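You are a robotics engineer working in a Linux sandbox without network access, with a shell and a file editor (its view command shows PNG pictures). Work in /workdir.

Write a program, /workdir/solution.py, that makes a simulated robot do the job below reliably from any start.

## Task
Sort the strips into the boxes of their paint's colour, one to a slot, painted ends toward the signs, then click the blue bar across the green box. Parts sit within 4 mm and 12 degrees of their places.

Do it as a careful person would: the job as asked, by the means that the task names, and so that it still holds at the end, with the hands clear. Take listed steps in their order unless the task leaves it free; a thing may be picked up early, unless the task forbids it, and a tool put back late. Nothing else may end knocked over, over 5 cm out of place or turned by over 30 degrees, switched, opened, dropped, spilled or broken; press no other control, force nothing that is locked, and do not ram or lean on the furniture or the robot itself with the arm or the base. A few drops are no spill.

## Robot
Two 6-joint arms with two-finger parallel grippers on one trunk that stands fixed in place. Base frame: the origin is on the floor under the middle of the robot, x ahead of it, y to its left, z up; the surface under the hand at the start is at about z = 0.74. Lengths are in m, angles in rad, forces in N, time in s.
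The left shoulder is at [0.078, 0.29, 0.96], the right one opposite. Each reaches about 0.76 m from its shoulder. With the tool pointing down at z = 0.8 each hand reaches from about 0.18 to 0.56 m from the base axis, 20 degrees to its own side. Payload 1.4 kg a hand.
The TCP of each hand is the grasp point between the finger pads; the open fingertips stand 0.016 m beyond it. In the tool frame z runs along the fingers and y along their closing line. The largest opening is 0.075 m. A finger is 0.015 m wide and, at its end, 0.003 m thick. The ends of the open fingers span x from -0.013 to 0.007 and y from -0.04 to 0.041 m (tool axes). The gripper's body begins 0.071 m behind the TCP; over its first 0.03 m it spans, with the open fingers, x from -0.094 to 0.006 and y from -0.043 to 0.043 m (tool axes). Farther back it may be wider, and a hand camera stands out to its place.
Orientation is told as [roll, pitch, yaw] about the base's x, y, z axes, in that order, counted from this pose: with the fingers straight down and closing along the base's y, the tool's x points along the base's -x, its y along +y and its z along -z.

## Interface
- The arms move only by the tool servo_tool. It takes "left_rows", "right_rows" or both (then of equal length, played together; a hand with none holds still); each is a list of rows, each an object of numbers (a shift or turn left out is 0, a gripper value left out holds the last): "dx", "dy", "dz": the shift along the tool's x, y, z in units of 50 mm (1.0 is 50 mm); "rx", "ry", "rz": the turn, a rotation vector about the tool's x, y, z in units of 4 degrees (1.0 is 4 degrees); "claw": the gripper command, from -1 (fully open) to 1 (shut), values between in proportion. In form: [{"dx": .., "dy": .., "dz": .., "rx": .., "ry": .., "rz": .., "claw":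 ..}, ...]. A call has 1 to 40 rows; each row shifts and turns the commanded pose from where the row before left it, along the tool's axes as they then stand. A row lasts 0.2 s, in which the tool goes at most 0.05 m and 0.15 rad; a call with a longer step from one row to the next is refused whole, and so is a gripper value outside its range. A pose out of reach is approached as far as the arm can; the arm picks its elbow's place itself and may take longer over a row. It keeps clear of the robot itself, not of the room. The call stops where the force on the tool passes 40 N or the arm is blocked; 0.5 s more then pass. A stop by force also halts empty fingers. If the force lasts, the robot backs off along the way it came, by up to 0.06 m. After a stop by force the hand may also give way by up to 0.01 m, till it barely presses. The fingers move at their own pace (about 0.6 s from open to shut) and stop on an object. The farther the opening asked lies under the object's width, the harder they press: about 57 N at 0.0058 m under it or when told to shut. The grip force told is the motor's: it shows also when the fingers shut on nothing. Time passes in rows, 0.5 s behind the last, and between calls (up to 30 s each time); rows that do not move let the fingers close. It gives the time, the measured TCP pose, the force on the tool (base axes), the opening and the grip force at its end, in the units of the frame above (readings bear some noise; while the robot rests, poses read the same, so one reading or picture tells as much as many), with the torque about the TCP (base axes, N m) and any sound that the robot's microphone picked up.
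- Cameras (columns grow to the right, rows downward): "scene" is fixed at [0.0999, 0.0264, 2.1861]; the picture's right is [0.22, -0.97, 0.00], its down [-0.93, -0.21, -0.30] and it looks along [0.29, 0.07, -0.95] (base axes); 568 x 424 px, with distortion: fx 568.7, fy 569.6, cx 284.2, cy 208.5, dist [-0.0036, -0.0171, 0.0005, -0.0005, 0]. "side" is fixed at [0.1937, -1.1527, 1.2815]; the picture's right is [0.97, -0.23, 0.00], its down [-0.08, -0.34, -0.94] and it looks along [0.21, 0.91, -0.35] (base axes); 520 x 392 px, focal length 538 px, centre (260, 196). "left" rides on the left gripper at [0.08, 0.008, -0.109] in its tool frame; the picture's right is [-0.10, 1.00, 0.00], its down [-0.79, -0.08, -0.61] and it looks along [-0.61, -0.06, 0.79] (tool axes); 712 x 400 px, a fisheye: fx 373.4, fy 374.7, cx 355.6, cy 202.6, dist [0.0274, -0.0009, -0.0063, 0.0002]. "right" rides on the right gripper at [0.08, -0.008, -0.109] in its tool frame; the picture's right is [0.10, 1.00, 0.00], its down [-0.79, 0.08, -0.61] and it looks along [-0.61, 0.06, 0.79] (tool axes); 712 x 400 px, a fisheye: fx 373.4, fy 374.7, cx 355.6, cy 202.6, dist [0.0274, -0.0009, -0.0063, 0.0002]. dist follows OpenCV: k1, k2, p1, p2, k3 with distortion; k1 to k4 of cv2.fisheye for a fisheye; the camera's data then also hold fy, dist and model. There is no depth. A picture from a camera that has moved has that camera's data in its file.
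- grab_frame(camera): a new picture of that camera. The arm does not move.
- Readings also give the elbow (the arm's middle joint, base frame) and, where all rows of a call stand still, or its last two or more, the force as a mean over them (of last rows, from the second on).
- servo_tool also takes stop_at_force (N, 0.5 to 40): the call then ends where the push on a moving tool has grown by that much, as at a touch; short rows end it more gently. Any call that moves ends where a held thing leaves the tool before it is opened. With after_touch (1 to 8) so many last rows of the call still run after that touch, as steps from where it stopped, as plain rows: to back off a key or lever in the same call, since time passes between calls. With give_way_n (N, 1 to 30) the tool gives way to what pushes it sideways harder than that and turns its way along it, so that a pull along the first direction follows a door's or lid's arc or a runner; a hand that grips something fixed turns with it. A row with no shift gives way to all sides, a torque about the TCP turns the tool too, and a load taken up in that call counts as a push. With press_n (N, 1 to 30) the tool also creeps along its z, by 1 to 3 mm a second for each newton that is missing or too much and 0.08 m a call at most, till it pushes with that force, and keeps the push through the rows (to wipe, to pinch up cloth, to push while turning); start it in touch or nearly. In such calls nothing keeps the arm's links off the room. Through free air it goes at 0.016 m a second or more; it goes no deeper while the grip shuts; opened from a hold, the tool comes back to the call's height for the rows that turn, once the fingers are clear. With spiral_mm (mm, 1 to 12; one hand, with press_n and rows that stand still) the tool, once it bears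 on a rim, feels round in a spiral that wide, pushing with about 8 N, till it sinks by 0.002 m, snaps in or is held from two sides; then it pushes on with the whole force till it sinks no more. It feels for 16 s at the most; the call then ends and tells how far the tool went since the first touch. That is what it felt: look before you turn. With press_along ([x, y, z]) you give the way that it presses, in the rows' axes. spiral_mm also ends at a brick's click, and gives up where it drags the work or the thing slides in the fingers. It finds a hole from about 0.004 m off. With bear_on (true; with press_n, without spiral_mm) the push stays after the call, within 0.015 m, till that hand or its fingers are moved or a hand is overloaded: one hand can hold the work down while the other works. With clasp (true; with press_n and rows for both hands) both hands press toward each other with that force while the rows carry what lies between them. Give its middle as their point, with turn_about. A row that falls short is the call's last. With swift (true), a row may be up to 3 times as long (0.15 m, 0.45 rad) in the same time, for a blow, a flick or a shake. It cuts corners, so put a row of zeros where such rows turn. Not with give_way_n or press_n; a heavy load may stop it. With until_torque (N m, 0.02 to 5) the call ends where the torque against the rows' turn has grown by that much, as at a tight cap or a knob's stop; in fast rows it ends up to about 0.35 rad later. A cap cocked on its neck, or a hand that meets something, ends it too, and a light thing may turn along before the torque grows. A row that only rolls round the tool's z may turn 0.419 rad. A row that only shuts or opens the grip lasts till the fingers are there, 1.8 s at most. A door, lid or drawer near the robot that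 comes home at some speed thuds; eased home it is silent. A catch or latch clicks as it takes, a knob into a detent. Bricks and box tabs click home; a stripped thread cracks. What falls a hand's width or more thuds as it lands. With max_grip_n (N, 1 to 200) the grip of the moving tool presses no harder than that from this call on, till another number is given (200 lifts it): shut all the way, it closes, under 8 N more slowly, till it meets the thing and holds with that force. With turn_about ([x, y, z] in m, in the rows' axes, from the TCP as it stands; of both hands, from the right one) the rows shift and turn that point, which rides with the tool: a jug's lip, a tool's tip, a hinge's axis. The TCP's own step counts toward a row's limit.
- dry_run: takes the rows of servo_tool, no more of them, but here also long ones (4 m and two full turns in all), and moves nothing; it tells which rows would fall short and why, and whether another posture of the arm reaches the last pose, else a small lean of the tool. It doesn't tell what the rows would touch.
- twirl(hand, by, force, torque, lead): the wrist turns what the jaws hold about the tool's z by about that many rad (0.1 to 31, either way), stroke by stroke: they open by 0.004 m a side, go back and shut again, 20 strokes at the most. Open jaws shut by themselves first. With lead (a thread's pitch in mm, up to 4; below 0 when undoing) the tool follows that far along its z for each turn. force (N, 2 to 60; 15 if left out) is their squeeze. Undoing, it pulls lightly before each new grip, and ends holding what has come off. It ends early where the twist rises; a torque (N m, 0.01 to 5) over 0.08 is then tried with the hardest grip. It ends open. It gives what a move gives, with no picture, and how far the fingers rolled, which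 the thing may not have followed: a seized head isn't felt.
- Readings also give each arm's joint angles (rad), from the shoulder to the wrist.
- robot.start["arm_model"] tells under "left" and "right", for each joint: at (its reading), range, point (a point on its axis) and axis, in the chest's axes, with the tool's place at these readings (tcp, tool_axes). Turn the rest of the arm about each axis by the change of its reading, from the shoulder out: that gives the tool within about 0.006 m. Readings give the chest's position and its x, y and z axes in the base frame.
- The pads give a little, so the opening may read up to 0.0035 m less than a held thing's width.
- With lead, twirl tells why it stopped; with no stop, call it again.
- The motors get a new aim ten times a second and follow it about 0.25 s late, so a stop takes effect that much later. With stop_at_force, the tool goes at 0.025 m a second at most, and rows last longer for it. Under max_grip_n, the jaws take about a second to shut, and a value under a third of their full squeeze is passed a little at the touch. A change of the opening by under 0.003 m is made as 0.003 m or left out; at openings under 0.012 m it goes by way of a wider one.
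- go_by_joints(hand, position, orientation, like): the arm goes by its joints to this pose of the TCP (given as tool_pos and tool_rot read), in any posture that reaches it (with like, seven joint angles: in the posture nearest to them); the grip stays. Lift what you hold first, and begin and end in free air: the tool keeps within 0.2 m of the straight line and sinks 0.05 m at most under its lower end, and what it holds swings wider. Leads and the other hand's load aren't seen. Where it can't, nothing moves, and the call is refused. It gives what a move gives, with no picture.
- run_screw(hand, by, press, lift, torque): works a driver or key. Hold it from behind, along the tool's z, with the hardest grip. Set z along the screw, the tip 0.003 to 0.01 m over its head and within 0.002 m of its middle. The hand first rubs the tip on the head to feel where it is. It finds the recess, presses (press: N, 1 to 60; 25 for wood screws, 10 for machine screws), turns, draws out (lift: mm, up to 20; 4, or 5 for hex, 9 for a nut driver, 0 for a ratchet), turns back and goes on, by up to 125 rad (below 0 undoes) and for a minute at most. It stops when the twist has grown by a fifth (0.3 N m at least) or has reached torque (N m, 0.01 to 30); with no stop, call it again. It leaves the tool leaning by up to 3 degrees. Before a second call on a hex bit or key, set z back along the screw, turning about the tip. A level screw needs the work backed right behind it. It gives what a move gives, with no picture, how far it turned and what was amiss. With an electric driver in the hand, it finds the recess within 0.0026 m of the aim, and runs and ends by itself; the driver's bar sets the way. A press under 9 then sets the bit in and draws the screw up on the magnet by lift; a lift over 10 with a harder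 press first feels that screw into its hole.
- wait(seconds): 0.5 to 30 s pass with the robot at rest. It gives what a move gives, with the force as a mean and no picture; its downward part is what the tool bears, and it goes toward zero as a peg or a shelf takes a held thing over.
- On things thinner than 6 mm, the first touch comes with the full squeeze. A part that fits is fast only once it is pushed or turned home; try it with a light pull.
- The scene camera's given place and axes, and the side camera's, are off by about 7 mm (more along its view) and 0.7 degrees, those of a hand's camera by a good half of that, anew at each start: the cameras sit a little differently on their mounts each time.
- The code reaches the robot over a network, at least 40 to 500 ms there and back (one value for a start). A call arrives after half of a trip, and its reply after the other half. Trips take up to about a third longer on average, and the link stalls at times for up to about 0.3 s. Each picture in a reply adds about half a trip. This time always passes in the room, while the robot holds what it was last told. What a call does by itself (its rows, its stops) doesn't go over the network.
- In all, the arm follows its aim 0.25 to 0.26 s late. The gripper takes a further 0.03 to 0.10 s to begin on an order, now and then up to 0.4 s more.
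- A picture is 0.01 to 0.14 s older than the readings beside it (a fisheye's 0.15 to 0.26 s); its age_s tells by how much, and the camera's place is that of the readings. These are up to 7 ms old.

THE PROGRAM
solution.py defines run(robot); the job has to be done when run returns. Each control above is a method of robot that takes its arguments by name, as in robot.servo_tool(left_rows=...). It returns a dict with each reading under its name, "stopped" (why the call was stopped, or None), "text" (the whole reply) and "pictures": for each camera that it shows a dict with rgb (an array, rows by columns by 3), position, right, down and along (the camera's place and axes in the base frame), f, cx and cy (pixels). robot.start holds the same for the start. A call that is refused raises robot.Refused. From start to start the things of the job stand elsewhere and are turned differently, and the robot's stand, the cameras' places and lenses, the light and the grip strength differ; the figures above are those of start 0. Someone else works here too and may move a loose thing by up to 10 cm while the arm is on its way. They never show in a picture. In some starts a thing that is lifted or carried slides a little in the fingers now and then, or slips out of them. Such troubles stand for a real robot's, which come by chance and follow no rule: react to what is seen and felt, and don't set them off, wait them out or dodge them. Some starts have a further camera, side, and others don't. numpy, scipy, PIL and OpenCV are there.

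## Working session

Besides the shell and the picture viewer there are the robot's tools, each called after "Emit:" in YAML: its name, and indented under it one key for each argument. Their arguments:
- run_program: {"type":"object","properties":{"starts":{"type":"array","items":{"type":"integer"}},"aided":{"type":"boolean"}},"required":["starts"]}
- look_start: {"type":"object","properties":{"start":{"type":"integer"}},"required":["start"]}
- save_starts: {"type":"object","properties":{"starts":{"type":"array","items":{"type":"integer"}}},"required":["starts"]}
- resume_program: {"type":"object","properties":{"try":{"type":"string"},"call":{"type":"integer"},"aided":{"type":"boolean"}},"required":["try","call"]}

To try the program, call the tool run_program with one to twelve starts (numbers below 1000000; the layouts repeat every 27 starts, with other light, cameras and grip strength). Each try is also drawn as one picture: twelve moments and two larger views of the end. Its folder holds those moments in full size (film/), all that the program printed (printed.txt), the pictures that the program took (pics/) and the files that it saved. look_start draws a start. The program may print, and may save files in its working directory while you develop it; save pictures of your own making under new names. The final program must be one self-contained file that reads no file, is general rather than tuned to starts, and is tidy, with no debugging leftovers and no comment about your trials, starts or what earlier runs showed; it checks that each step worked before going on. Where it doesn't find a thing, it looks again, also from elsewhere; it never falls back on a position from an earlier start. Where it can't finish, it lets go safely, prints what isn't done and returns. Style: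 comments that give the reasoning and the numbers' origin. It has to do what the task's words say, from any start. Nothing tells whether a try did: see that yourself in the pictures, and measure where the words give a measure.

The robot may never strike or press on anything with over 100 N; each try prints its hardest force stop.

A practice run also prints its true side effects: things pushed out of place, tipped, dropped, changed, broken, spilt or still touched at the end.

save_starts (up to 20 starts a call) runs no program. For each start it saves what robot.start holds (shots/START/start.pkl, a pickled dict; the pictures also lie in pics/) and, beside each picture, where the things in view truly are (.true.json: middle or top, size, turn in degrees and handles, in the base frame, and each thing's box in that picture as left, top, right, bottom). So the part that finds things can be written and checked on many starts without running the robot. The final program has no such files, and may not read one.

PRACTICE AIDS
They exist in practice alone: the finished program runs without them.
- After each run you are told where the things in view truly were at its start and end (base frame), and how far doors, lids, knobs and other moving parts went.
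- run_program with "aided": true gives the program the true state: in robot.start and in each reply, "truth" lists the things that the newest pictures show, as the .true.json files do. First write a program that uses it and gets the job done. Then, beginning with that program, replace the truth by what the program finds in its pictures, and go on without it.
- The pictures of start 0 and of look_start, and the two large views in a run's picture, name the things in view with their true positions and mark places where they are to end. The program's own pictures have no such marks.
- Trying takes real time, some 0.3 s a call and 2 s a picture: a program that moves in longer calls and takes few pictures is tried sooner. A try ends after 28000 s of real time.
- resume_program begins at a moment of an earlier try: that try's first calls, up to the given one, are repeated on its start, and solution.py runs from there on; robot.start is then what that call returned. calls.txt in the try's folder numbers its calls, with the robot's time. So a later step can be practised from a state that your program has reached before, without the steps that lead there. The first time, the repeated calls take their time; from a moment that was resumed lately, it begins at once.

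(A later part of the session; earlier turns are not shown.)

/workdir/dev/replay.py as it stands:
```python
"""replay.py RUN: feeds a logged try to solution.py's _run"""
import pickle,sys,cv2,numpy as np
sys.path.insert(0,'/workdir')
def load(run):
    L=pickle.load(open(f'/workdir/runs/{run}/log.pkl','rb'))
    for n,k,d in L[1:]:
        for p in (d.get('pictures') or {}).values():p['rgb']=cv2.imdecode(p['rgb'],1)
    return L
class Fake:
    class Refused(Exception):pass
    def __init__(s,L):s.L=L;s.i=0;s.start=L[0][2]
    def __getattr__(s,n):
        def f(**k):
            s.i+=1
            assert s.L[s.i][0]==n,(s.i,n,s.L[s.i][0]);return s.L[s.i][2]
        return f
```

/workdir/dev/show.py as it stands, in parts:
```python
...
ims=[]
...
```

```bash
cd /workdir && cat src/c_shapes.py; cat dev/t_tip.py; ls runs/041_start300; cat runs/041_start300/notes.txt | cut -c1-160 | head -120
```

```text
# ---------------------------------------------------------------------------------- the hand

# Corners of the finger at +y, counted from its inner face: the tip's edge, the inner face's back
# and front edges, the outer outline, and points that close its shadow in the picture.
FINGER = np.array([[5.6, 0, 16.5], [6.0, 2.1, 16.6], [-6.1, -0.4, 12.7], [-42.6, 1.6, -29.6],
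                   [7.0, -0.3, 9.0], [7.8, 3.4, -57.9], [7.2, 3.0, 13.2], [7.4, 7.5, -12.7],
                   [7.6, 25.0, -55.0], [7.8, 24.8, -64.1], [7, 25, -90], [7, 0, -90],
                   [-50, 0, -60], [-2, 0, 17]])
TIP = FINGER[0] * MM  # the lowest corner of a finger that leans ahead
# Balls (x, y, z, radius) that enclose that finger, and the gripper's rail, the wrist and the
# camera.  Measured in side-camera pictures.
FINGER_BALLS = np.array([(4, 0, 13, 3), (3, 0.5, 2, 5), (2, 1.5, -10, 6), (1, 3.5, -20, 7),
                         (0, 7, -31, 8), (0, 12, -42, 8), (0, 16, -55, 9), (-20, 3.5, -20, 7),
                         (-18, 9, -36, 8), (-35, 9, -35, 8), (-22, 16, -55, 9), (-45, 16, -55, 9),
                         (-65, 17, -62, 10), (-85, 17, -62, 10)]) * MM
PALM_BALLS = np.array([(x, y, -78, 9) for x in (0, -22, -44, -65, -86) for y in (-35, 35)]
                      + [(-43, 0, -120, 30), (-43, 0, -166, 36), (45, 0, -118, 12),
                         (88, 0, -120, 22)]) * MM


def hand_balls(tool, opening=35 * MM):
    """The centres and radii of the hand's balls, for a tool pose or a stack of them."""
    finger = FINGER_BALLS + [0, opening / 2, 0, 0]
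    balls = np.r_[finger, finger * [1, -1, 1, 1], PALM_BALLS]
    centres = balls[:, :3] @ np.swapaxes(tool[..., :3, :3], -1, -2) + tool[..., None, :3, 3]
    return centres, balls[:, 3]


def finger_corners(opening):
    return [(FINGER + [0, opening / MM / 2, 0]) * [1, side, 1] for side in (1, -1)]


def finger_shape(opening):
    """The tips weigh most: it is they that have to be placed."""
    shape = Shape()
    for corner in finger_corners(opening):
        for start, end, weight, spacing in ((0, 1, 3, 0.5), (2, 3, 1, 2), (4, 5, 0.3, 2),
                                            (6, 7, 1, 1), (7, 8, 1, 1), (8, 9, 0.5, 1)):
            shape.edge(corner[start], corner[end], weight=weight, spacing=spacing)
    return shape


def finger_shadow(view, tool, opening):
    """The pixels that the fingers and the gripper's rail cover, with 3 to spare."""
    mask = np.zeros(view.blind.shape, np.uint8)
    for corners in finger_corners(opening):
        pixels = view.pixels(tool, corners * MM).round().astype(np.int32)
        for part in ([0, 1, 2, 3, 4, 5, 6, 7, 13], [3, 5, 7, 8, 9, 10, 11, 12]):
            cv2.fillConvexPoly(mask, cv2.convexHull(pixels[part]), 1)
    mask[int(view.pixels(tool, [7 * MM, 0, -60 * MM])[1]):] = 1
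    return cv2.dilate(mask, np.ones((7, 7))) > 0


def hold(back, depth, tilt, roll=0.0):
    """The tool in a long thing's frame: the fingertips are so far before and below its middle."""
    return turn(roll) @ shift(-back, 0, -depth) @ tilted(tilt) @ shift(*-TIP)


def withdrawn(thing, grip, by):
    """The tool drawn back from its grip, across the thing and along the fingers' faces."""
    way = np.cross([1, 0, 0], grip[:3, 1])
    return thing @ shift(*by * way * np.sign(way[2])) @ grip


# ---------------------------------------------------------------------------------- the things

HALF_STRIP, STRIP_MIDDLE, STRIP_SIDE = 86, 6, 1.1  # half its length, height and thickness
BORDER = 41  # the paint begins this far from a strip's middle
PITCH, COMB = 22, 56  # from slot to slot, and from the middle to each of the two combs
COMBS = np.array([[-COMB, 0, 0], [COMB, 0, 0]]) * MM
RACK_SLOTS = (3.5 - np.arange(8)) * PITCH
RACK_SEAT = 26  # height of a strip's middle in a rack
BOXES = {"yellow": (163, 4), "green": (0, 8), "red": (-163, 4)}  # y of the middle, slots
BOX_SLOTS = {colour: y + ((count - 1) / 2 - np.arange(count)) * PITCH
             for colour, (y, count) in BOXES.items()}
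BOX_FOOT = 5.5  # the boxes' frame lies this far above the table, in their mounting plate
BOX_SEAT, RIM, NOTCH, SIGN = 21, 35, 27.3, 60  # heights in that frame
HALF_BAR, BAR_SIDE, BEAM = 102.2, 11, 8  # half the length, width and height of the bar's beam
BAR_MIDDLE, BAR_SEAT = 16, 36.3  # height of the beam's middle on its legs, and in the notches
BAR_HEIGHTS = {0: BAR_MIDDLE, 90: BAR_SIDE, -90: BAR_SIDE, 180: BEAM}  # that height when tipped
BAR_ENDS = np.array([[-HALF_BAR, 0, 0], [HALF_BAR, 0, 0]]) * MM

# How the things look from above, for spot.
BOX_PATCHES = [(colour, 90, y - count * PITCH / 2 - 10, y + count * PITCH / 2 + 10)
               for colour, (y, count) in BOXES.items()]
RACK_PATCHES = [("brown", 80, -90, 90)]
STRIP_PATCHES = [("light", HALF_STRIP, -3, 3)]
BAR_PATCHES = [("blue", 102, -14, 14)]  # its top and one side
ANY_YAW = np.arange(0, 180, 2) * DEG

# What the hand has to keep clear of, as blocks between two corners.  The signs count as thick, or
# they would slip through between the balls that stand for the hand.
BOX_BULK = np.array([[(-104, -221, -99), (104, 221, 2)], [(-91, -218, -99), (91, 218, RIM)]]
                    + [[(70, y - 43, -99), (93, y + 43, SIGN)] for y, _ in BOXES.values()]) * MM
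RACK_BULK = np.array([[(-95, -93, -99), (60, 93, 9)], [(-87, -92, -99), (87, 92, 32)]]) * MM
BOARD_BULK = np.array([[(0, -212, -99), (300, 212, 80)], [(45, -212, -99), (300, 212, 262)]]) * MM
BODY_BULK = np.array([[(-200, -500, 0), (175, 500, 860)]]) * MM  # as dry_run tells it


def clearance(frame, bulk, points):
    """How far each point lies outside a thing's blocks."""
    points = carry(inverse(frame), points)[..., None, :]
    outside = np.maximum(bulk[:, 0] - points, points - bulk[:, 1])
    return (np.linalg.norm(outside.clip(0), axis=-1) + outside.max(-1).clip(None, 0)).min(-1)


def add_combs(shape, slots, y0, y1, foot, top, mouth):
    """Two combs, 8 mm thick.  mouth is half a slot's width at the top."""
    for x in (-COMB, COMB):
        shape.block(x - 4, x + 4, y0, y1, 0, top - 4)
        shape.edge((x - 4, y0, foot), (x - 4, y1, foot), (-1, 0, 0), weight=0.4)
        for start, end in zip(np.r_[slots + mouth, y0], np.r_[y1, slots - mouth]):
            shape.face(x - 4, x + 4, start, end, top, "xX")
            shape.face(x - 4, x + 4, start, end, top, "yY", spacing=3)


def add_strip(shape, y, z):
    """A strip on edge.  Only its top shows well: the sides mirror what is around them."""
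    outline = (-HALF_STRIP, HALF_STRIP, y - STRIP_SIDE, y + STRIP_SIDE)
    shape.face(*outline, z + STRIP_MIDDLE, "yY")
    shape.block(*outline, z - STRIP_MIDDLE, z + STRIP_MIDDLE)


def strip_shape(ends=False):
    """One strip; if asked, with its ends and the border of its paint, which lies toward +x."""
    shape = Shape()
    add_strip(shape, 0, 0)
    if ends:
        side, top = STRIP_SIDE, STRIP_MIDDLE
        shape.face(-HALF_STRIP, HALF_STRIP, -side, side, top, "xX", weight=3, spacing=0.5)
        shape.edge((BORDER, -side, top), (BORDER, side, top), weight=3, spacing=0.5)
    return shape


def rack_shape(filled):
    """A rack with strips in these slots."""
    shape = Shape()
    shape.face(-94.7, 60, -92.2, 92.2, 8.6, "xyY", lighter=0)
    add_combs(shape, RACK_SLOTS, -91, 91, 8.6, 29.3, 3.45)
    for y in filled:
        add_strip(shape, y, RACK_SEAT)
    return shape


def boxes_shape(filled=()):
    """The three boxes on their plate, with strips in these slots.  Faint edges weigh less."""
    shape = Shape()
    inner, outer, plate, floor, half_sign = 88, 90.4, 2, 4.4, 42.25
    for colour, (y, count) in BOXES.items():
        near, far = count * PITCH / 2 + 7, count * PITCH / 2 + 10.2
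        shape.face(-outer, outer, y - far, y + far, RIM, "xX")
        shape.face(-inner, inner, y - near, y + near, RIM, "xX", lighter=-1)
        walls = [(-inner, inner, RIM)]
        if colour == "green":
            walls = [(-inner, -12, RIM), (-10.5, 10.5, NOTCH), (12, inner, RIM)]
        for x0, x1, top in walls:
            for y0, y1 in ((y - far, y - near), (y + near, y + far)):
                shape.face(x0, x1, y0, y1, top, "yY")
                shape.block(x0, x1, y0, y1, 0, top)
        for x0, x1, top in ((-outer, -inner, RIM), (inner, outer, RIM), (-outer, outer, floor)):
            shape.block(x0, x1, y - far, y + far, 0, top)
        shape.face(-outer, outer, y - far, y + far, plate, lighter=0, weight=0.5)
        shape.face(-inner, inner, y - near, y + near, floor, weight=0.3)
        add_combs(shape, BOX_SLOTS[colour], y - near, y + near, floor, 24, 3.15)
        sign = [(outer, y + side * half_sign, z)
                for side, z in ((1, RIM), (1, SIGN), (-1, SIGN), (-1, RIM))]
        for start, end in zip(sign, sign[1:]):
            shape.edge(start, end, weight=0.3)
        shape.block(outer, outer + 2, y - half_sign, y + half_sign, RIM, SIGN)
    shape.face(-104, 104, -220.8, 220.8, plate, weight=0.5)
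    for y in filled:
        add_strip(shape, y, BOX_SEAT)
    return shape


def board_shape():
    """The instruction board's white face, which leans back from its foot by 30 degrees."""
    shape = Shape()
    corners = [(0, -211.3, 0), (0, 211.3, 0), (149, 211.3, 262), (149, -211.3, 262)]
    for start, end in zip(corners, corners[1:] + corners[:1]):
        shape.edge(start, end, np.mean(corners, 0) - start, spacing=8)
    return shape


def bar_shape(tipped=0):
    """The bar, tipped over by so many degrees, in the frame that it would have standing there.
    The ends weigh most: they alone tell where it lies lengthwise."""
    shape = Shape()
    for z, sides, weight, spacing in ((BEAM, "xX", 1, 1.5), (BEAM, "yY", 0.3, 4),
                                      (-BEAM, "yY", 0.15, 4), (-BAR_MIDDLE, "xX", 0.5, 2)):
        shape.face(-HALF_BAR, HALF_BAR, -BAR_SIDE, BAR_SIDE, z, sides, 0, weight=weight,
                   spacing=spacing)
    shape.block(-HALF_BAR, HALF_BAR, -BAR_SIDE, BAR_SIDE, -BEAM, BEAM)
    for x in (-HALF_BAR, HALF_BAR):  # its legs, which are 2.5 mm thick
        inner = x - np.sign(x) * 2.5
        shape.block(*sorted((x, inner)), -BAR_SIDE, BAR_SIDE, -BAR_MIDDLE, BEAM)
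        for y in (-BAR_SIDE, BAR_SIDE):
            shape.edge((x, y, -BAR_MIDDLE), (x, y, BEAM), weight=0.5, spacing=3)
        if tipped:  # only then their inner faces show
            for z in (-BEAM, -BAR_MIDDLE):
                shape.edge((inner, -BAR_SIDE, z), (inner, BAR_SIDE, z), spacing=1.5)
    lying = shift(z=(BAR_HEIGHTS[tipped] - BAR_MIDDLE) * MM) @ turn(tipped * DEG)
    shape.rows[:, :3] = carry(lying, shape.rows[:, :3])
    shape.rows[:, 3:6] = shape.rows[:, 3:6] @ lying[:3, :3].T
    shape.blocks = np.sort(carry(lying, shape.blocks), axis=1)
    return shape


def see_bar(view, guess, doubt, tipped=0):
    """As fit, first with all but the bar blacked out.  That blurs its outline by a pixel, which
    is 5 mm in range, so the picture itself has the last word."""
    shape = bar_shape(tipped)
    bar, blue_share = fit(view.only_blue(), shape, guess, doubt)
    bar, share = refine(view, shape, bar, guess, doubt, (3, 2, 2))
    return bar, min(blue_share, share)


def paint_seen(view, rack):
    """For each slot, colour and end (far, near): how many points of that paint show."""
    colours = view.colours()
    points = np.array([[(end * x, y, RACK_SEAT + STRIP_MIDDLE)
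                        for x in range(BORDER + 7, HALF_STRIP - 4, 3)]
                       for y in RACK_SLOTS for end in (1, -1)]) * MM
    pixels, shown = view.pixels(rack, points), view.shows(rack, points)
    return np.stack([(sample(colours[colour], pixels) * shown).sum(1).reshape(-1, 2)
                     for colour in BOXES], 1)


def paint_named(votes):
    """A slot's colour, and whether its painted end points ahead."""
    colour, end = np.unravel_index(np.argmax(votes), votes.shape)
    return list(BOXES)[colour], end == 0


def lengthwise(view, strip, within=60):
    """Slide a lone strip's pose along its line to where its top shows bare metal and paint.

    Returns that pose and the turn (none or half) that points its x toward the paint.  The top is
    the lightest point across the line.  Its saturation is 0.1 where bare and 0.35 where painted.
    """
    x, y = np.mgrid[-HALF_STRIP - within:HALF_STRIP + within, -8:8.1:0.5]
    points = np.dstack([x, y, np.full_like(x, STRIP_MIDDLE)]) * MM
    colour = sample(view.balanced(), view.pixels(strip, points))
    light = colour.max(2)
    top = colour[np.arange(len(x)), np.argmax(light * (abs(y) <= 1.5), 1)]
    paint = np.ptp(top, axis=1) > 0.2 * top.max(1) + 8
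    bare = (top.max(1) > 1.4 * np.median(light, 1) + 10) & ~paint
    shown = view.shows(strip, points.mean(1))
    painted = np.arange(-HALF_STRIP, HALF_STRIP) >= BORDER
    scores = np.array([np.correlate((2 * bare - 1) * shown, ~part)
                       + np.correlate((2 * paint - 1) * shown, part)
                       for part in (painted, painted[::-1])])
    slides = np.arange(-within, within + 1)
    way, k = np.unravel_index(np.argmax(scores - abs(slides) / 50), scores.shape)
    # Points that agree less those that don't: a strip gives over 0.8 of all that show.
    if scores[way, k] <= 0.65 * shown[k:k + len(painted)].sum():
        raise Trouble("a strip does not stand where it was")
    return strip @ shift(slides[k] * MM), (NO_TURN, HALF_TURN)[way]


def near_end(view, strip, within=4.5):
    """How far along the strip its bare end shows from where it should; 0 if it doesn't show.

    The end face mirrors its surroundings.  If they are dark or coloured, the whiteness rises at
    its upper edge; else it rises at the lower one, which counts less, for a rim may hide it.
    Where no end is, grain and reflections give rises of about 0.1 a millimetre.
    """
    offsets, rise = np.arange(-within, within, 0.1), 0
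    for z, weight in ((STRIP_MIDDLE, 1), (-STRIP_MIDDLE, 0.6)):
        points = np.stack(np.broadcast_arrays(offsets - HALF_STRIP, [[-0.4], [0], [0.4]], z), -1)
        white = sample(view.image, view.pixels(strip, points * MM)).mean(0).min(1)
        rise += 10 * weight * gaussian_filter1d(np.log(white + 30), 3, order=1).clip(0)
    return offsets[np.argmax(rise)] * MM if rise.max() > 0.18 else 0.0


def run(robot):
    table = Table(robot); table.survey()
    job = Bar(table)
    real = Bar.tipped.fget; state = {'fake': True}
    turn_up = Bar.turn_up
    def first(self, arm):
        print(_Proxy.npic, arm.name, real(self), round(arm.opening * 1000), end='; ')
        if real(self): state['fake'] = False
        state['n'] = state.get('n', 0) + 1
        if state['n'] > 9: raise SystemExit
        turn_up(self, arm)
    Bar.turn_up = first
    lay = Bar.lay
    def fake(self, arm, roll):
        if state['fake']:
            self.turn_up(arm); raise Trouble('tipped on purpose')
        print(_Proxy.npic, 'lay', {k: round(float(v), 2) for k, v in self.votes.items()})
        lay(self, arm, roll)
    Bar.lay = fake
    job.install(); print('installed')
    table.back_off(); table.use(None)
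calls.txt
film
film.png
fits.pkl
log.pkl
notes.txt
pics
printed.txt
solution.py
[1 6] spot yellow [509. -59.] 0.0 0.45
[2 12] fit:find_mount 0.91 [ 3.41 -1.89 -2.5   6.76 10.35  2.93] [ 442.74 -114.54  856.54]
[2 12] search 0.9
[3 18] search 0.87
[3 18] < calibrate [0. 0. 0. 0. 0. 0.] [ -4.29   6.45 -17.7   -5.14   9.18 -68.19]
[4 25] fit:overviews 0.83 [-7.77 -3.93 -2.51 -0.02  0.01  4.87] [507.46 -59.76 742.9 ]
[4 25] spot brown [ 494. -416.] -9.0 0.6
[5 30] search 0.98
[6 34] search 0.99
[7 39] search 0.99
[8 43] search 0.99
[8 43] < calibrate [0. 0. 0. 0. 0. 0.] [ -5.13   8.77 -17.98  -8.86  14.2  -65.2 ]
[9 48] fit:overviews 0.82 [-7.87 -4.93 -2.97 -0.03  0.01  0.89] [507.44 -59.67 742.38]
[9 48] spot yellow [518. -50.] 0.0 0.45
[10 55] fit:find_mount 0.87 [-6.21 -3.    0.97  0.05 -1.65 -0.65] [461.28  -4.55 855.57]
[10 55] search 0.87
[11 61] search 0.89
[11 61] < calibrate [ 33.31  20.1  -12.46  69.45  -4.61 -57.06] [ 12.45  -2.68  -1.04 -13.96  17.99 -54.72]
[12 69] fit:overviews 0.82 [  1.11 -10.34  -2.07  -0.02   0.01 -23.61] [507.46 -59.72 742.7 ]
[12 69] spot brown [485.   302.58] -12.0 0.63
[13 74] search 0.98
[14 78] search 0.97
[15 83] search 0.97
[16 87] search 0.97
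[16 87] < calibrate [ 40.76  30.86 -34.04  75.02 -11.3  -69.49] [  9.12   7.81 -16.6   -9.08  17.4  -56.46]
[17 93] fit:overviews 0.83 [ -2.87 -10.05  -3.33  -0.01   0.01 -17.26] [507.51 -59.82 743.24]
[17 93] < find_board [array([0., 0., 0.]), array([ 669.0784, -176.9095,  741.0448])] 657.07
[18 93] fit:overviews 0.83 [ -2.88 -10.06  -3.29  -0.02   0.01 -17.36] [507.5  -59.83 743.28]
[18 93] spot blue [690. 212.] 88.0 0.81
[18 93] bar:find 0.82 [-2.94  0.71 -0.01 -0.    0.01 -5.83] [689.19 209.09 755.99]
[18 93] fit:find 0.73 [-1.32 -3.01  0.    0.   -0.   -1.29] [692.96 210.57 756.  ]
[18 93] bar:find t90 0.67 [ -2.86  -3.54  -0.    -0.     0.   -16.06] [693.44 209.01 756.  ]
[18 93] fit:find 0.86 [-2.27  5.3   0.   -0.   -0.   -8.92] [684.62 209.91 756.  ]
[18 93] bar:find t-90 0.83 [-1.96  3.32 -0.   -0.    0.   -6.97] [686.62 210.16 756.  ]
[18 93] fit:find 0.67 [ 2.81  1.16 -0.   -0.    0.   -0.31] [688.94 214.85 756.  ]
[18 93] bar:find t180 0.63 [  2.9   -0.72  -0.01  -0.     0.01 -12.58] [690.82 214.87 755.99]
[18 93] > fetch left [686.62 210.16 756.  ] [-30.38  -5.18  10.18]
[18 93] > take left [686.62 210.16 756.  ] [-30.38  -5.18  10.18]
[19 110] bar:see_lying 0.97 [-1.47  4.74 -3.5   0.    5.12 11.59] [691.42 211.43 752.5 ]
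[19 110] bar:see_lying 0.98 [-1.08  4.78 -3.57  0.01  5.93 11.91] [691.43 211.03 752.42]
[19 110] fit:see_lying 0.45 [ 0.19  8.78 -2.31  0.   -5.31  7.5 ] [695.38 209.6  753.69]
[19 110] bar:see_lying t90 0.45 [ 2.34  9.27 -4.07  0.   -5.85  5.88] [695.78 207.43 751.93]
[19 110] fit:see_lying 0.44 [ 0.61  8.91 -2.68 -0.   -7.43  6.73] [695.49 209.17 753.32]
[19 110] bar:see_lying t90 0.44 [ 4.75  9.52 -4.65  0.   -2.7   7.42] [695.93 205.01 751.35]
[19 110] fit:see_lying 0.62 [ 3.91  9.11 -2.7  -0.    8.53 18.79] [695.56 205.87 753.3 ]
[19 110] bar:see_lying t-90 0.51 [ 5.07  9.6  -4.15  0.    7.23 19.59] [696.   204.69 751.85]
[19 110] fit:see_lying 0.58 [ 6.16  9.37 -3.24 -0.   11.12 19.47] [695.72 203.61 752.75]
[19 110] bar:see_lying t-90 0.5 [ 8.33 10.25 -5.8  -0.01 11.   17.24] [696.51 201.41 750.2 ]
[19 110] fit:see_lying 0.44 [-2.02  5.89 -1.43 -0.    7.63 11.03] [692.58 211.92 754.56]
[19 110] bar:see_lying t180 0.44 [-2.76  6.45 -1.68 -0.    9.51 12.6 ] [693.17 212.64 754.32]
[19 110] fit:see_lying 0.59 [-13.41   4.15   5.32  -0.03  31.63  18.76] [691.32 223.38 761.32]
[19 110] bar:see_lying t180 0.59 [-13.67   4.86   3.73  -0.    21.13  16.06] [692.05 223.61 759.73]
[20 126] bar:see_lying 0.95 [ -4.02   3.28  -0.31  -0.   -13.73 -22.06] [694.83 214.96 752.14]
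[20 126] bar:see_lying 0.95 [ -5.09   8.02  -3.9   -0.01  -8.16 -10.32] [694.85 214.91 752.1 ]
[20 126] fit:see_lying 0.47 [ -1.03   0.99   1.72   0.01 -10.56 -29.16] [692.46 212.03 754.15]
[20 126] bar:see_lying t90 0.46 [ -0.55   1.33   1.1    0.    -8.62 -28.71] [692.78 211.54 753.52]
[20 126] fit:see_lying 0.43 [  4.73   6.84  -6.78   0.04 -34.46 -21.42] [693.26 205.14 749.22]
[20 126] bar:see_lying t90 0.43 [  1.26   5.91  -4.31   0.01 -13.02 -12.21] [692.47 208.65 751.69]
[20 126] fit:see_lying 0.43 [  5.65   7.44   0.5    0.    -2.74 -11.01] [698.7  205.16 752.89]
[20 126] bar:see_lying t-90 0.35 [  6.47   7.95  -0.53   0.    -4.31 -11.59] [699.18 204.34 751.86]
[20 126] fit:see_lying 0.42 [ 5.06 12.   -2.72  0.01  8.36  4.27] [698.4  204.6  753.28]
[20 126] bar:see_lying t-90 0.38 [ 5.58 12.37 -3.53  0.01  8.25  4.87] [698.75 204.06 752.47]
[20 126] fit:see_lying 0.47 [ -3.78   4.01   4.47  -0.02  21.99 -12.32] [695.56 214.67 756.92]
[20 126] bar:see_lying t180 0.47 [ -3.6    4.39   4.06  -0.01  24.83 -10.04] [695.93 214.48 756.5 ]
[20 126] fit:see_lying 0.33 [-1.07  9.23  1.98  0.   49.83 22.41] [695.88 210.84 757.98]
[20 126] bar:see_lying t180 0.33 [-0.4   8.85  1.2  -0.03 50.94  9.49] [695.48 210.18 757.2 ]
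[21 135] bar:see_lying 0.87 [ 0.03  0.33  0.15 -0.   -0.07  0.89] [695.18 214.86 752.25]
[21 135] bar:see_lying 0.87 [-5.04  8.36 -3.75 -0.01 -8.39 -9.48] [695.18 214.85 752.25]
[21 135] fit:see_lying 0.51 [  3.64  -1.76  -0.68   0.01 -24.44  -6.34] [692.9  211.36 751.45]
[21 135] bar:see_lying t90 0.46 [  3.09  -1.84  -0.57  -0.   -16.73  -1.98] [692.85 211.92 751.55]
[21 135] fit:see_lying 0.51 [  9.33   6.44  -3.45   0.03   7.77 -11.77] [692.66 200.56 752.54]
[21 135] bar:see_lying t90 0.46 [ 9.42  6.68 -3.83  0.02 11.67 -9.39] [692.9  200.47 752.17]
[21 135] fit:see_lying 0.51 [ 2.64  5.51 -0.96 -0.   -8.41 -1.67] [700.21 211.98 751.16]
[21 135] bar:see_lying t-90 0.5 [ 2.89  5.66 -2.06 -0.   -1.41 -1.38] [700.34 211.71 750.06]
[21 135] fit:see_lying 0.4 [ 6.35 11.01 -0.51  0.01 29.95 17.97] [697.35 203.35 755.49]
[21 135] bar:see_lying t-90 0.39 [ 7.21 11.48 -2.06 -0.   31.32 16.33] [697.78 202.48 753.93]
[21 135] fit:see_lying 0.51 [ -4.1    2.09   2.8   -0.     1.04 -19.12] [697.15 218.92 754.87]
[21 135] bar:see_lying t180 0.42 [ -3.6    2.45   2.07  -0.     0.66 -17.24] [697.48 218.39 754.14]
[21 135] fit:see_lying 0.52 [-5.91  8.73  2.06 -0.02 34.78  1.03] [695.58 215.69 758.06]
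[21 135] bar:see_lying t180 0.46 [-5.65  8.99  1.52 -0.02 35.67  2.59] [695.84 215.42 757.52]
[22 138] bar:see_lying 0.92 [-0.04  0.69  0.52 -0.    1.57 -0.46] [695.87 214.86 752.77]
[22 138] bar:see_lying 0.92 [-5.09  9.05 -3.22 -0.01 -6.83 -9.95] [695.87 214.86 752.77]
[22 138] fit:see_lying 0.57 [  3.09  -1.68   0.13   0.   -20.89  -6.03] [693.34 211.84 752.41]
[22 138] bar:see_lying t90 0.55 [  3.25  -1.45  -0.51  -0.   -18.04  -4.27] [693.56 211.67 751.77]
[22 138] fit:see_lying 0.47 [-4.09  5.45  1.08 -0.02 10.59 -5.39] [692.24 214.01 757.08]
[22 138] bar:see_lying t90 0.46 [-3.83  5.73  0.25 -0.01 11.84 -4.5 ] [692.5  213.74 756.25]
[22 138] fit:see_lying 0.5 [-0.98  5.71 -0.53  0.   -8.14 -4.9 ] [700.93 215.53 751.71]
[22 138] bar:see_lying t-90 0.49 [-0.81  5.93 -1.72 -0.    0.02 -3.55] [701.14 215.34 750.53]
[22 138] fit:see_lying 0.4 [ 6.18 11.85 -0.22  0.01 29.65 14.41] [698.2  203.49 755.78]
[22 138] bar:see_lying t-90 0.36 [ 7.49 12.43 -1.81  0.   25.78 14.28] [698.72 202.15 754.19]
[22 138] fit:see_lying 0.54 [ -4.26   2.14   3.33  -0.01   2.25 -18.16] [697.54 219.02 755.55]
[22 138] bar:see_lying t180 0.52 [ -4.29   2.48   2.9   -0.     5.53 -14.22] [697.87 219.02 755.12]
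[22 138] fit:see_lying 0.53 [-5.47  9.53  2.01 -0.03 30.59 -1.9 ] [696.36 215.23 758.01]
[22 138] bar:see_lying t180 0.53 [-5.39  9.84  1.62 -0.01 34.44  0.4 ] [696.68 215.13 757.61]
[22 146] < press True [694.49 245.57 761.69] [ 2.2 -0.3  5.4]
[23 146] bar:see_lying 0.82 [-0.15  0.44 -0.98 -0.01  1.63  1.5 ] [696.32 214.98 751.79]
[23 146] bar:see_lying 0.62 [-1.79  9.53 -4.38 -0.02 -4.72 -8.56] [696.21 211.54 751.62]
[23 146] fit:see_lying 0.56 [ 3.41 -2.    0.07  0.01 -3.29 -3.76] [693.7  211.55 752.87]
[23 146] bar:see_lying t90 0.44 [ 3.64 -1.78 -0.57  0.01  0.79 -2.4 ] [693.9  211.31 752.23]
[23 146] fit:see_lying 0.43 [ -4.07   5.96  -2.98   0.01 -15.96  -4.17] [692.75 213.98 753.02]
[23 146] bar:see_lying t90 0.43 [ -3.6    6.39  -2.89   0.01 -22.83  -3.18] [693.15 213.48 753.11]
[23 146] fit:see_lying 0.47 [ 2.95  5.75 -2.73 -0.   -7.13 -2.65] [701.45 211.6  750.06]
[23 146] bar:see_lying t-90 0.47 [ 2.78  5.65 -3.4  -0.    0.48 -1.39] [701.37 211.77 749.39]
[23 146] fit:see_lying 0.36 [ 5.08 11.04  0.18 -0.   40.69 28.28] [697.44 204.61 756.18]
[23 146] bar:see_lying t-90 0.31 [ 5.43 11.36 -0.56 -0.01 42.48 27.77] [697.74 204.26 755.44]
[23 146] fit:see_lying 0.49 [ -0.08   6.34  -2.19  -0.   -23.    -4.5 ] [702.2  214.59 750.58]
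[23 146] bar:see_lying t180 0.46 [ -0.62   6.25  -1.59  -0.   -20.93  -2.75] [702.15 215.14 751.18]
[23 146] fit:see_lying 0.44 [ 12.95  11.29  -8.11   0.    -6.02 -10.07] [697.35 196.74 747.89]
[23 146] bar:see_lying t180 0.43 [12.9  11.64 -7.82 -0.01 -8.68 -7.9 ] [697.7  196.78 748.17]
[24 158] bar:see_held 0.76 [-0.   -0.17 -0.93 12.43 -1.08 -9.46] [565.45 224.69 830.04]
[24 158] > put_down left [-43.4    0.    11.09]
[24 158] < free_place [ 310.11 -169.69  756.  ] -90.0
[24 172] < press True [ 309.65 -141.12  769.11] [-2.6  1.7 10.2]
[25 186] fit:overviews 0.83 [ -2.87 -10.05  -3.37  -0.01   0.01 -17.26] [507.51 -59.83 743.2 ]
[25 186] spot blue [ 315. -166.] 90.0 0.87
[25 186] bar:find 0.81 [ 0.12 -0.35 -0.01  0.    0.   -2.93] [ 315.35 -165.88  755.99]
[25 186] fit:find 0.68 [-0.48 -1.55  0.    0.    0.   26.51] [ 316.55 -166.48  756.  ]
[25 186] bar:find t90 0.65 [-0.07  0.35 -0.    0.    0.   14.74] [ 314.65 -166.07  756.  ]
[25 186] fit:find 0.75 [-1.54  2.46  0.   -0.    0.   11.43] [ 312.54 -167.54  756.  ]
[25 186] bar:find t-90 0.75 [ -0.61   0.84   0.01   0.     0.   -12.05] [ 314.16 -166.61  756.01]
```

```bash
cd /workdir && grep -vE 'fit:|bar:' runs/041_start300/notes.txt | cut -c1-160 | sed -n 20,200p; cat runs/041_start300/printed.txt; ls runs/041_start300/film
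```

```text
[16 87] < calibrate [ 40.76  30.86 -34.04  75.02 -11.3  -69.49] [  9.12   7.81 -16.6   -9.08  17.4  -56.46]
[17 93] < find_board [array([0., 0., 0.]), array([ 669.0784, -176.9095,  741.0448])] 657.07
[18 93] spot blue [690. 212.] 88.0 0.81
[18 93] > fetch left [686.62 210.16 756.  ] [-30.38  -5.18  10.18]
[18 93] > take left [686.62 210.16 756.  ] [-30.38  -5.18  10.18]
[22 146] < press True [694.49 245.57 761.69] [ 2.2 -0.3  5.4]
[24 158] > put_down left [-43.4    0.    11.09]
[24 158] < free_place [ 310.11 -169.69  756.  ] -90.0
[24 172] < press True [ 309.65 -141.12  769.11] [-2.6  1.7 10.2]
[25 186] spot blue [ 315. -166.] 90.0 0.87
[25 186] > take left [ 315.35 -165.88  755.99] [-43.4    0.    11.09]
[28 209] > turn_up left
[28 209] < free_place [ 250.11 -229.69  752.  ] -75.0
[28 242] < press True [ 246.34 -183.89  760.89] [0.1 2.4 8.5]
[28 247] TROUBLE fake tipped on purpose
[29 255] spot blue [ 255. -226.] 102.0 0.86
[29 255] > take left [ 250.23 -224.09  755.99] [-43.4    0.    11.09]
[29 263] STOP None ["left hand out of reach, approached as far as the arm can: row 28 (row 28: the arm would meet the robot's body; short by 0.022 m and 0.0 rad
[29 263] TROUBLE play the left arm was stopped
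[30 270] spot blue [ 255. -226.] 102.0 0.86
[30 270] > take left [ 250.73 -224.05  755.99] [-43.4    0.    11.09]
[30 278] STOP None ["left hand out of reach, approached as far as the arm can: row 28 (row 28: the arm would meet the robot's body; short by 0.015 m and 0.0 rad
[30 278] TROUBLE play the left arm was stopped
[31 286] spot blue [ 255. -226.] 102.0 0.86
[31 286] > fetch left [ 250.03 -224.26  755.99] [-30.38   0.    11.42]
[31 286] > take left [ 250.03 -224.26  755.99] [-30.38   0.    11.42]
[31 295] STOP None ["left hand out of reach, approached as far as the arm can: row 29 (row 29: the arm would meet the robot's body; short by 0.01 m and 0.0 rad)
[31 295] TROUBLE play the left arm was stopped
[32 304] spot blue [ 270. -145.] 102.0 0.84
[32 304] > fetch left [ 270.99 -146.63  756.  ] [-30.38   0.    11.42]
[32 304] > take left [ 270.99 -146.63  756.  ] [-30.38   0.    11.42]
[36 332] > turn_up left
[36 332] < free_place [290.11 130.31 752.  ] -45.0
[36 351] < press True [278.92 165.67 769.33] [-1.5 -1.5  8.4]
[37 363] spot blue [279. 119.] 136.0 0.82
[37 363] > fetch right [280.38 118.7  756.  ] [-30.38   0.    11.42]
[37 363] > take right [280.38 118.7  756.  ] [-30.38   0.    11.42]
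[41 390] > turn_up right
[41 390] < free_place [269.79 252.35 752.  ] 60.0
[41 425] < press False [259.63 213.08 761.36] [1.4 0.9 7.2]
[42 437] spot blue [261. 242.] 58.0 0.72
[42 437] > fetch left [262.73 241.96 756.  ] [-27.95   0.    11.3 ]
[42 437] > take left [262.73 241.96 756.  ] [-27.95   0.    11.3 ]
[46 467] > turn_up left
[46 467] < free_place [ 290.11 -229.69  752.  ] -30.0
[46 474] STOP stopped in row 19 (left hand): the held thing left the tool; the commanded pose is now the measured one []
[46 474] SOUND heard thud
[46 474] TROUBLE play the left hand has lost what it held
[47 479] spot blue [306. -31.] 82.0 0.85
[47 479] > take left [305.71 -32.05 755.99] [-43.4    0.    11.09]
[49 500] > lay left 0.0
[52 530] > click left 0
[53 534] TROUBLE click it does not lie in its notches
[54 541] spot blue [519. -46.] 94.0 0.63
[54 541] spot blue [519. -49.] 94.0 0.62
[54 541] > fetch right [518.18 -51.68 785.79] [-30.38   0.    11.42]
[54 541] > take right [518.18 -51.68 785.79] [-30.38   0.    11.42]
[57 578] > put_down left [-43.4    0.    11.09]
[57 578] < free_place [ 289.79 -257.65  756.  ] -75.0
[57 595] < press True [ 278.16 -226.44  768.69] [ 0.8  1.5 11.1]
[58 609] spot blue [ 294. -265.] 106.0 0.84
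[58 609] > take left [ 293.47 -261.09  755.99] [-43.4    0.    11.09]
[61 634] > lay left 0.0
[64 664] > click left 0
[65 693] SOUND heard snap
[65 693] < press True [513.86 -52.06 805.14] [-2.6  1.2 18.3]
28 left 0 21; 36 left -90 16; 41 right 90 16; 46 left 180 21; 49 lay {0: 1.49, 90: 1.16, -90: 1.31, 180: 1.31}
61 lay {0: 2.3, 90: 1.77, -90: 1.85, 180: 1.85}
installed
00_0s.png
01_43s.png
02_70s.png
03_114s.png
04_166s.png
05_247s.png
06_304s.png
07_404s.png
08_462s.png
09_541s.png
10_610s.png
11_703s.png
```

View /workdir/runs/041_start300/film.png

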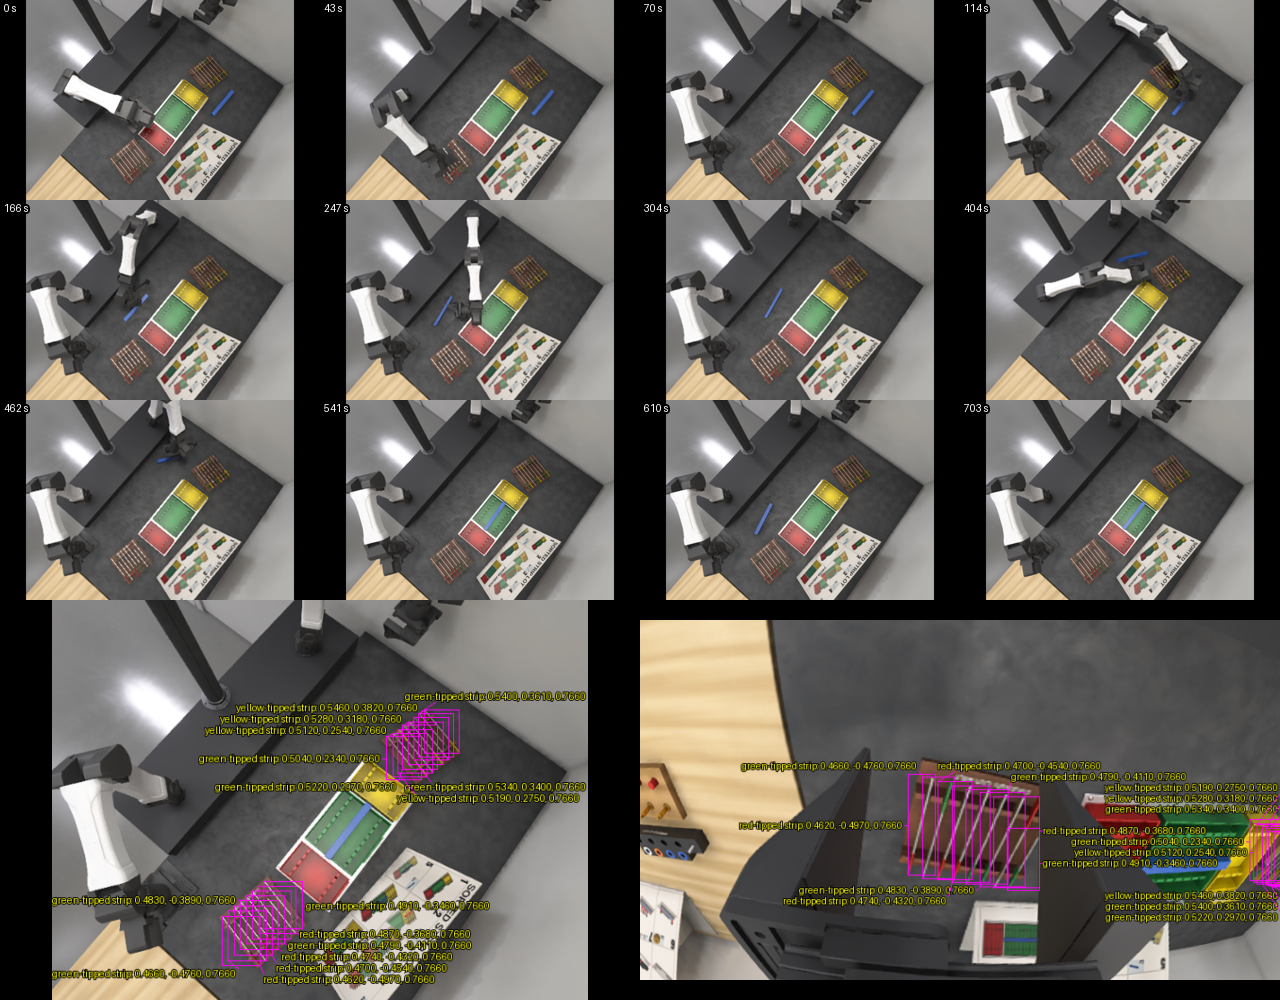

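```bash
cd /workdir && cat dev/show.py | head -40; python - <<'E'
import pickle,cv2,numpy as np
L=pickle.load(open('runs/041_start300/log.pkl','rb'))
n=0;ims=[]
for name,k,d in L[1:]:
    if d.get('pictures'):
        n+=1
        if 'scene' in d['pictures']:
            ims.append((n,cv2.imdecode(d['pictures']['scene']['rgb'],1)))
print([i for i,_ in ims])
import json
# rack region
for (a,A),(b,B) in zip(ims,ims[1:]):
    D=np.abs(cv2.GaussianBlur(A,(0,0),1).astype(int)-cv2.GaussianBlur(B,(0,0),1)).max(2)
    print(a,b,(D[100:200,90:230]>25).sum())
cv2.imwrite('v/a.png',np.hstack([cv2.resize(im[60:260,40:260,::-1],None,fx=2,fy=2) for i,im in ims if i in (32,37,42,47)]))
E
```

```text
import sys;sys.path+=['/workdir','/workdir/dev']
from replay import *;from tools import sheet
run=sys.argv[1];L=load(run);P=[d for n,k,d in L[1:] if d.get('pictures')]
idx=[int(x) for x in sys.argv[2].split(',')];cols=int(sys.argv[3]) if len(sys.argv)>3 else 3;s=float(sys.argv[4]) if len(sys.argv)>4 else 1
box=[int(x) for x in sys.argv[5].split(',')] if len(sys.argv)>5 else None
ims=[]
for i in idx:
    im=(255*(list(P[i-1]['pictures'].values())[0]['rgb'][...,::-1]/255.)**.75).astype(np.uint8)
    if box:im=im[box[1]:box[3],box[0]:box[2]]
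    im=cv2.resize(im,None,fx=s,fy=s,interpolation=cv2.INTER_CUBIC if s>=1 else cv2.INTER_AREA);cv2.putText(im,str(i),(4,20),0,.7,(255,0,255),2);ims.append(im)
sheet(ims,'/workdir/v/a.png',cols,1)
[1, 4, 9, 12, 17, 18, 25, 29, 30, 31, 32, 37, 42, 47, 54, 58, 66]
1 4 14
4 9 0
9 12 0
12 17 0
17 18 0
18 25 0
25 29 0
29 30 0
30 31 0
31 32 0
32 37 0
37 42 0
42 47 0
47 54 0
54 58 0
58 66 0
```

View /workdir/v/a.png

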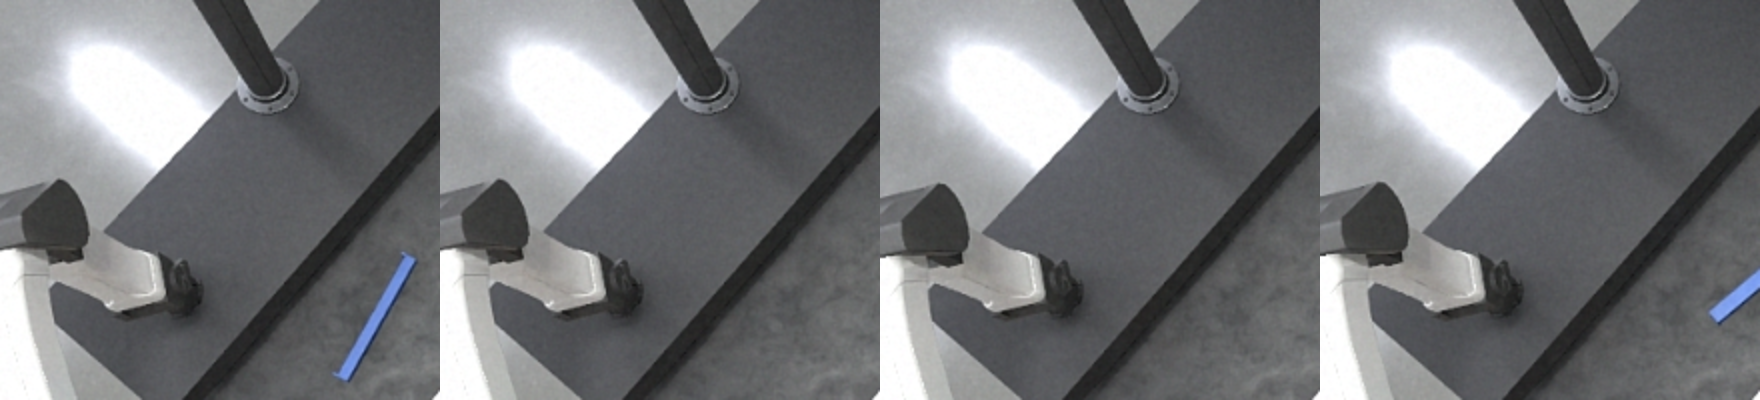

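```bash
cd /workdir && python - <<'E'
import pickle,cv2,numpy as np
L=pickle.load(open('runs/041_start300/log.pkl','rb'))
n=0;ims=[]
for name,k,d in L[1:]:
    if d.get('pictures'):
        n+=1
        if 'scene' in d['pictures']:
            ims.append((n,cv2.imdecode(d['pictures']['scene']['rgb'],1)))
for (a,A),(b,B) in zip(ims,ims[1:]):
    D=np.abs(cv2.GaussianBlur(A,(0,0),1).astype(int)-cv2.GaussianBlur(B,(0,0),1)).max(2)
    print(a,b,(D[120:190,350:430]>20).sum())
cv2.imwrite('v/a.png',np.hstack([cv2.resize(im[80:240,280:480,::-1],None,fx=2,fy=2) for i,im in ims if i in (32,37,42,47)]))
E
```

```text
1 4 0
4 9 0
9 12 0
12 17 0
17 18 0
18 25 0
25 29 0
29 30 0
30 31 0
31 32 0
32 37 2655
37 42 0
42 47 0
47 54 0
54 58 0
58 66 0
```

```bash
cd /workdir && cat dev/t35.py; python dev/t35.py 041_start300 32 37 | cut -c1-200
```

```text
import sys,glob,re;sys.path+=['/workdir','/workdir/dev']
from ov import *
run=sys.argv[1];p0,p1=int(sys.argv[2]),int(sys.argv[3])
line=[l for l in open(f'/workdir/runs/{run}/notes.txt') if 'calibrate' in l][-1]
off=np.array([float(x) for x in re.findall(r'-?\d+\.\d*',line.split('calibrate')[1])]).reshape(2,6)/1000
L=load(run);n=0
aim={}
for name in('left','right'):aim[name]=shift(*L[0][2][name+'_tool_pos'])@turn(*L[0][2][name+'_tool_rot'])@DOWN
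for nm,k,d in L[1:]:
    if d.get('pictures'):
        n+=1
        if p0<=n<=p1:print('pic',n)
    for i,name in enumerate(('left','right')):
        if name+'_rows' in k:
            side=1-2*i
            for r in k[name+'_rows']:aim[name]=aim[name]@from_step(np.array([r[x] for x in('dx','dy','dz','rx','ry','rz')])*ROW_UNITS)
            rd=shift(*d[name+'_tool_pos'])@turn(*d[name+'_tool_rot'])@DOWN
            if d['stopped'] or 'out of reach' in d['text']:aim[name]=rd
            if p0<=n<p1:
                q,sp=joints_for(rd,side);qa=joints_for(aim[name],side)[0]
                print(len(k[name+'_rows']),'tip',(carry(tool_for(q+off[i],side),TIP)*1000).round(1),'aim',(carry(tool_for(qa+off[i],side),TIP)*1000).round(1),'F',np.round(d[name+'_force'],1),'q',q.round(2))
pic 32
23 tip [ 259.9 -116.5  794.4] aim [ 259.6 -121.7  793.8] F [-0.1  0.6  1.8] q [-1.15  0.68  1.33  0.72 -0.09 -0.16]
5 tip [ 262.7 -119.4  773.5] aim [ 263.7 -120.   773.7] F [-0.4  2.8  1.1] q [-1.15  0.72  1.35  0.64 -0.08 -0.16]
pic 33
4 tip [ 263.9 -127.3  785.1] aim [ 263.3 -124.8  785.8] F [-1.4  2.9 -0.1] q [-1.16  0.74  1.27  0.72 -0.08 -0.16]
pic 34
5 tip [ 263.6 -131.1  764.3] aim [ 265.8 -130.6  766. ] F [-1.7  4.3  0.9] q [-1.16  0.8   1.24  0.7  -0.07 -0.16]
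2 tip [ 265.5 -126.4  763.9] aim [ 266.9 -122.6  767.9] F [ 1.2 -2.7 -0.3] q [-1.16  0.8   1.25  0.71 -0.06 -0.16]
pic 35
4 tip [ 265.  -126.4  764.2] aim [ 266.9 -122.6  767.9] F [ 2.5 -3.4  0.1] q [-1.16  0.8   1.25  0.71 -0.06 -0.16]
2 tip [ 265.  -126.1  764.2] aim [ 266.9 -122.6  767.9] F [ 2.1 -4.2  0.1] q [-1.16  0.8   1.24  0.71 -0.06 -0.16]
2 tip [ 265.6 -126.5  778.9] aim [ 267.4 -124.9  785.5] F [ 1.   0.1 -3.2] q [-1.16  0.77  1.23  0.75 -0.06 -0.16]
2 tip [ 266.1 -125.7  838.2] aim [ 267.3 -124.1  842.1] F [ 0.5 -1.1 -2. ] q [-1.16  0.67  1.16  0.91 -0.06 -0.16]
13 tip [211.2 -13.1 833.9] aim [215.  -15.  841.2] F [ 1.5 -3.  -1.9] q [-1.16  0.24  1.84  0.67 -0.05 -0.16]
pic 36
21 tip [273.3 156.8 789. ] aim [274.6 154.3 795.1] F [-1.2 -0.2  0.7] q [-0.08  0.83  1.69  1.23 -1.   -0.86]
8 tip [267.5 154.1 764.9] aim [268.9 152.  772.5] F [-2.   0.2  1.3] q [-0.09  0.9   1.69  1.16 -1.01 -0.84]
2 tip [267.6 153.7 765.2] aim [269.6 152.  768.6] F [-2.   0.   4.3] q [-0.09  0.91  1.67  1.18 -1.01 -0.84]
2 tip [268.2 154.8 763.5] aim [270.3 153.9 768.4] F [ 0.4 -0.1  3.1] q [-0.09  0.91  1.68  1.17 -1.01 -0.84]
2 tip [268.1 154.5 762.2] aim [268.4 154.5 764.9] F [ 0.1 -1.3  4.5] q [-0.09  0.91  1.68  1.16 -1.01 -0.84]
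2 tip [268.4 154.7 761.4] aim [268.2 154.9 763. ] F [-1.6 -1.4  7. ] q [-0.09  0.91  1.68  1.16 -1.   -0.84]
2 tip [269.1 155.4 762. ] aim [268.1 155.3 761.1] F [-1.8 -1.1  7.7] q [-0.08  0.92  1.67  1.17 -1.01 -0.84]
2 tip [267.3 154.  762.5] aim [267.2 154.9 759.3] F [-0.7 -0.3  7.5] q [-0.09  0.92  1.67  1.17 -1.01 -0.84]
2 tip [267.9 154.7 761.9] aim [267.7 156.2 757.2] F [-1.5 -1.5  8.4] q [-0.09  0.92  1.67  1.18 -1.01 -0.84]
2 tip [270.8 154.7 764.6] aim [267.7 156.2 757.2] F [-0.7  0.5  0.9] q [-0.09  0.91  1.66  1.18 -1.   -0.84]
6 tip [285.4 169.4 770. ] aim [286.  172.3 769.9] F [ 0.1 -3.3  2.9] q [-0.04  0.96  1.56  1.32 -0.98 -0.92]
2 tip [285.9 169.7 831.7] aim [283.2 170.4 843.1] F [ 1.9  0.7 -1.5] q [-0.04  0.78  1.58  1.47 -0.98 -0.93]
20 tip [239.1 458.9 961.3] aim [240.9 459.6 971.6] F [1.5 1.2 0.2] q [ 0.57 -0.    1.6   1.48  0.01 -0.52]
pic 37
```

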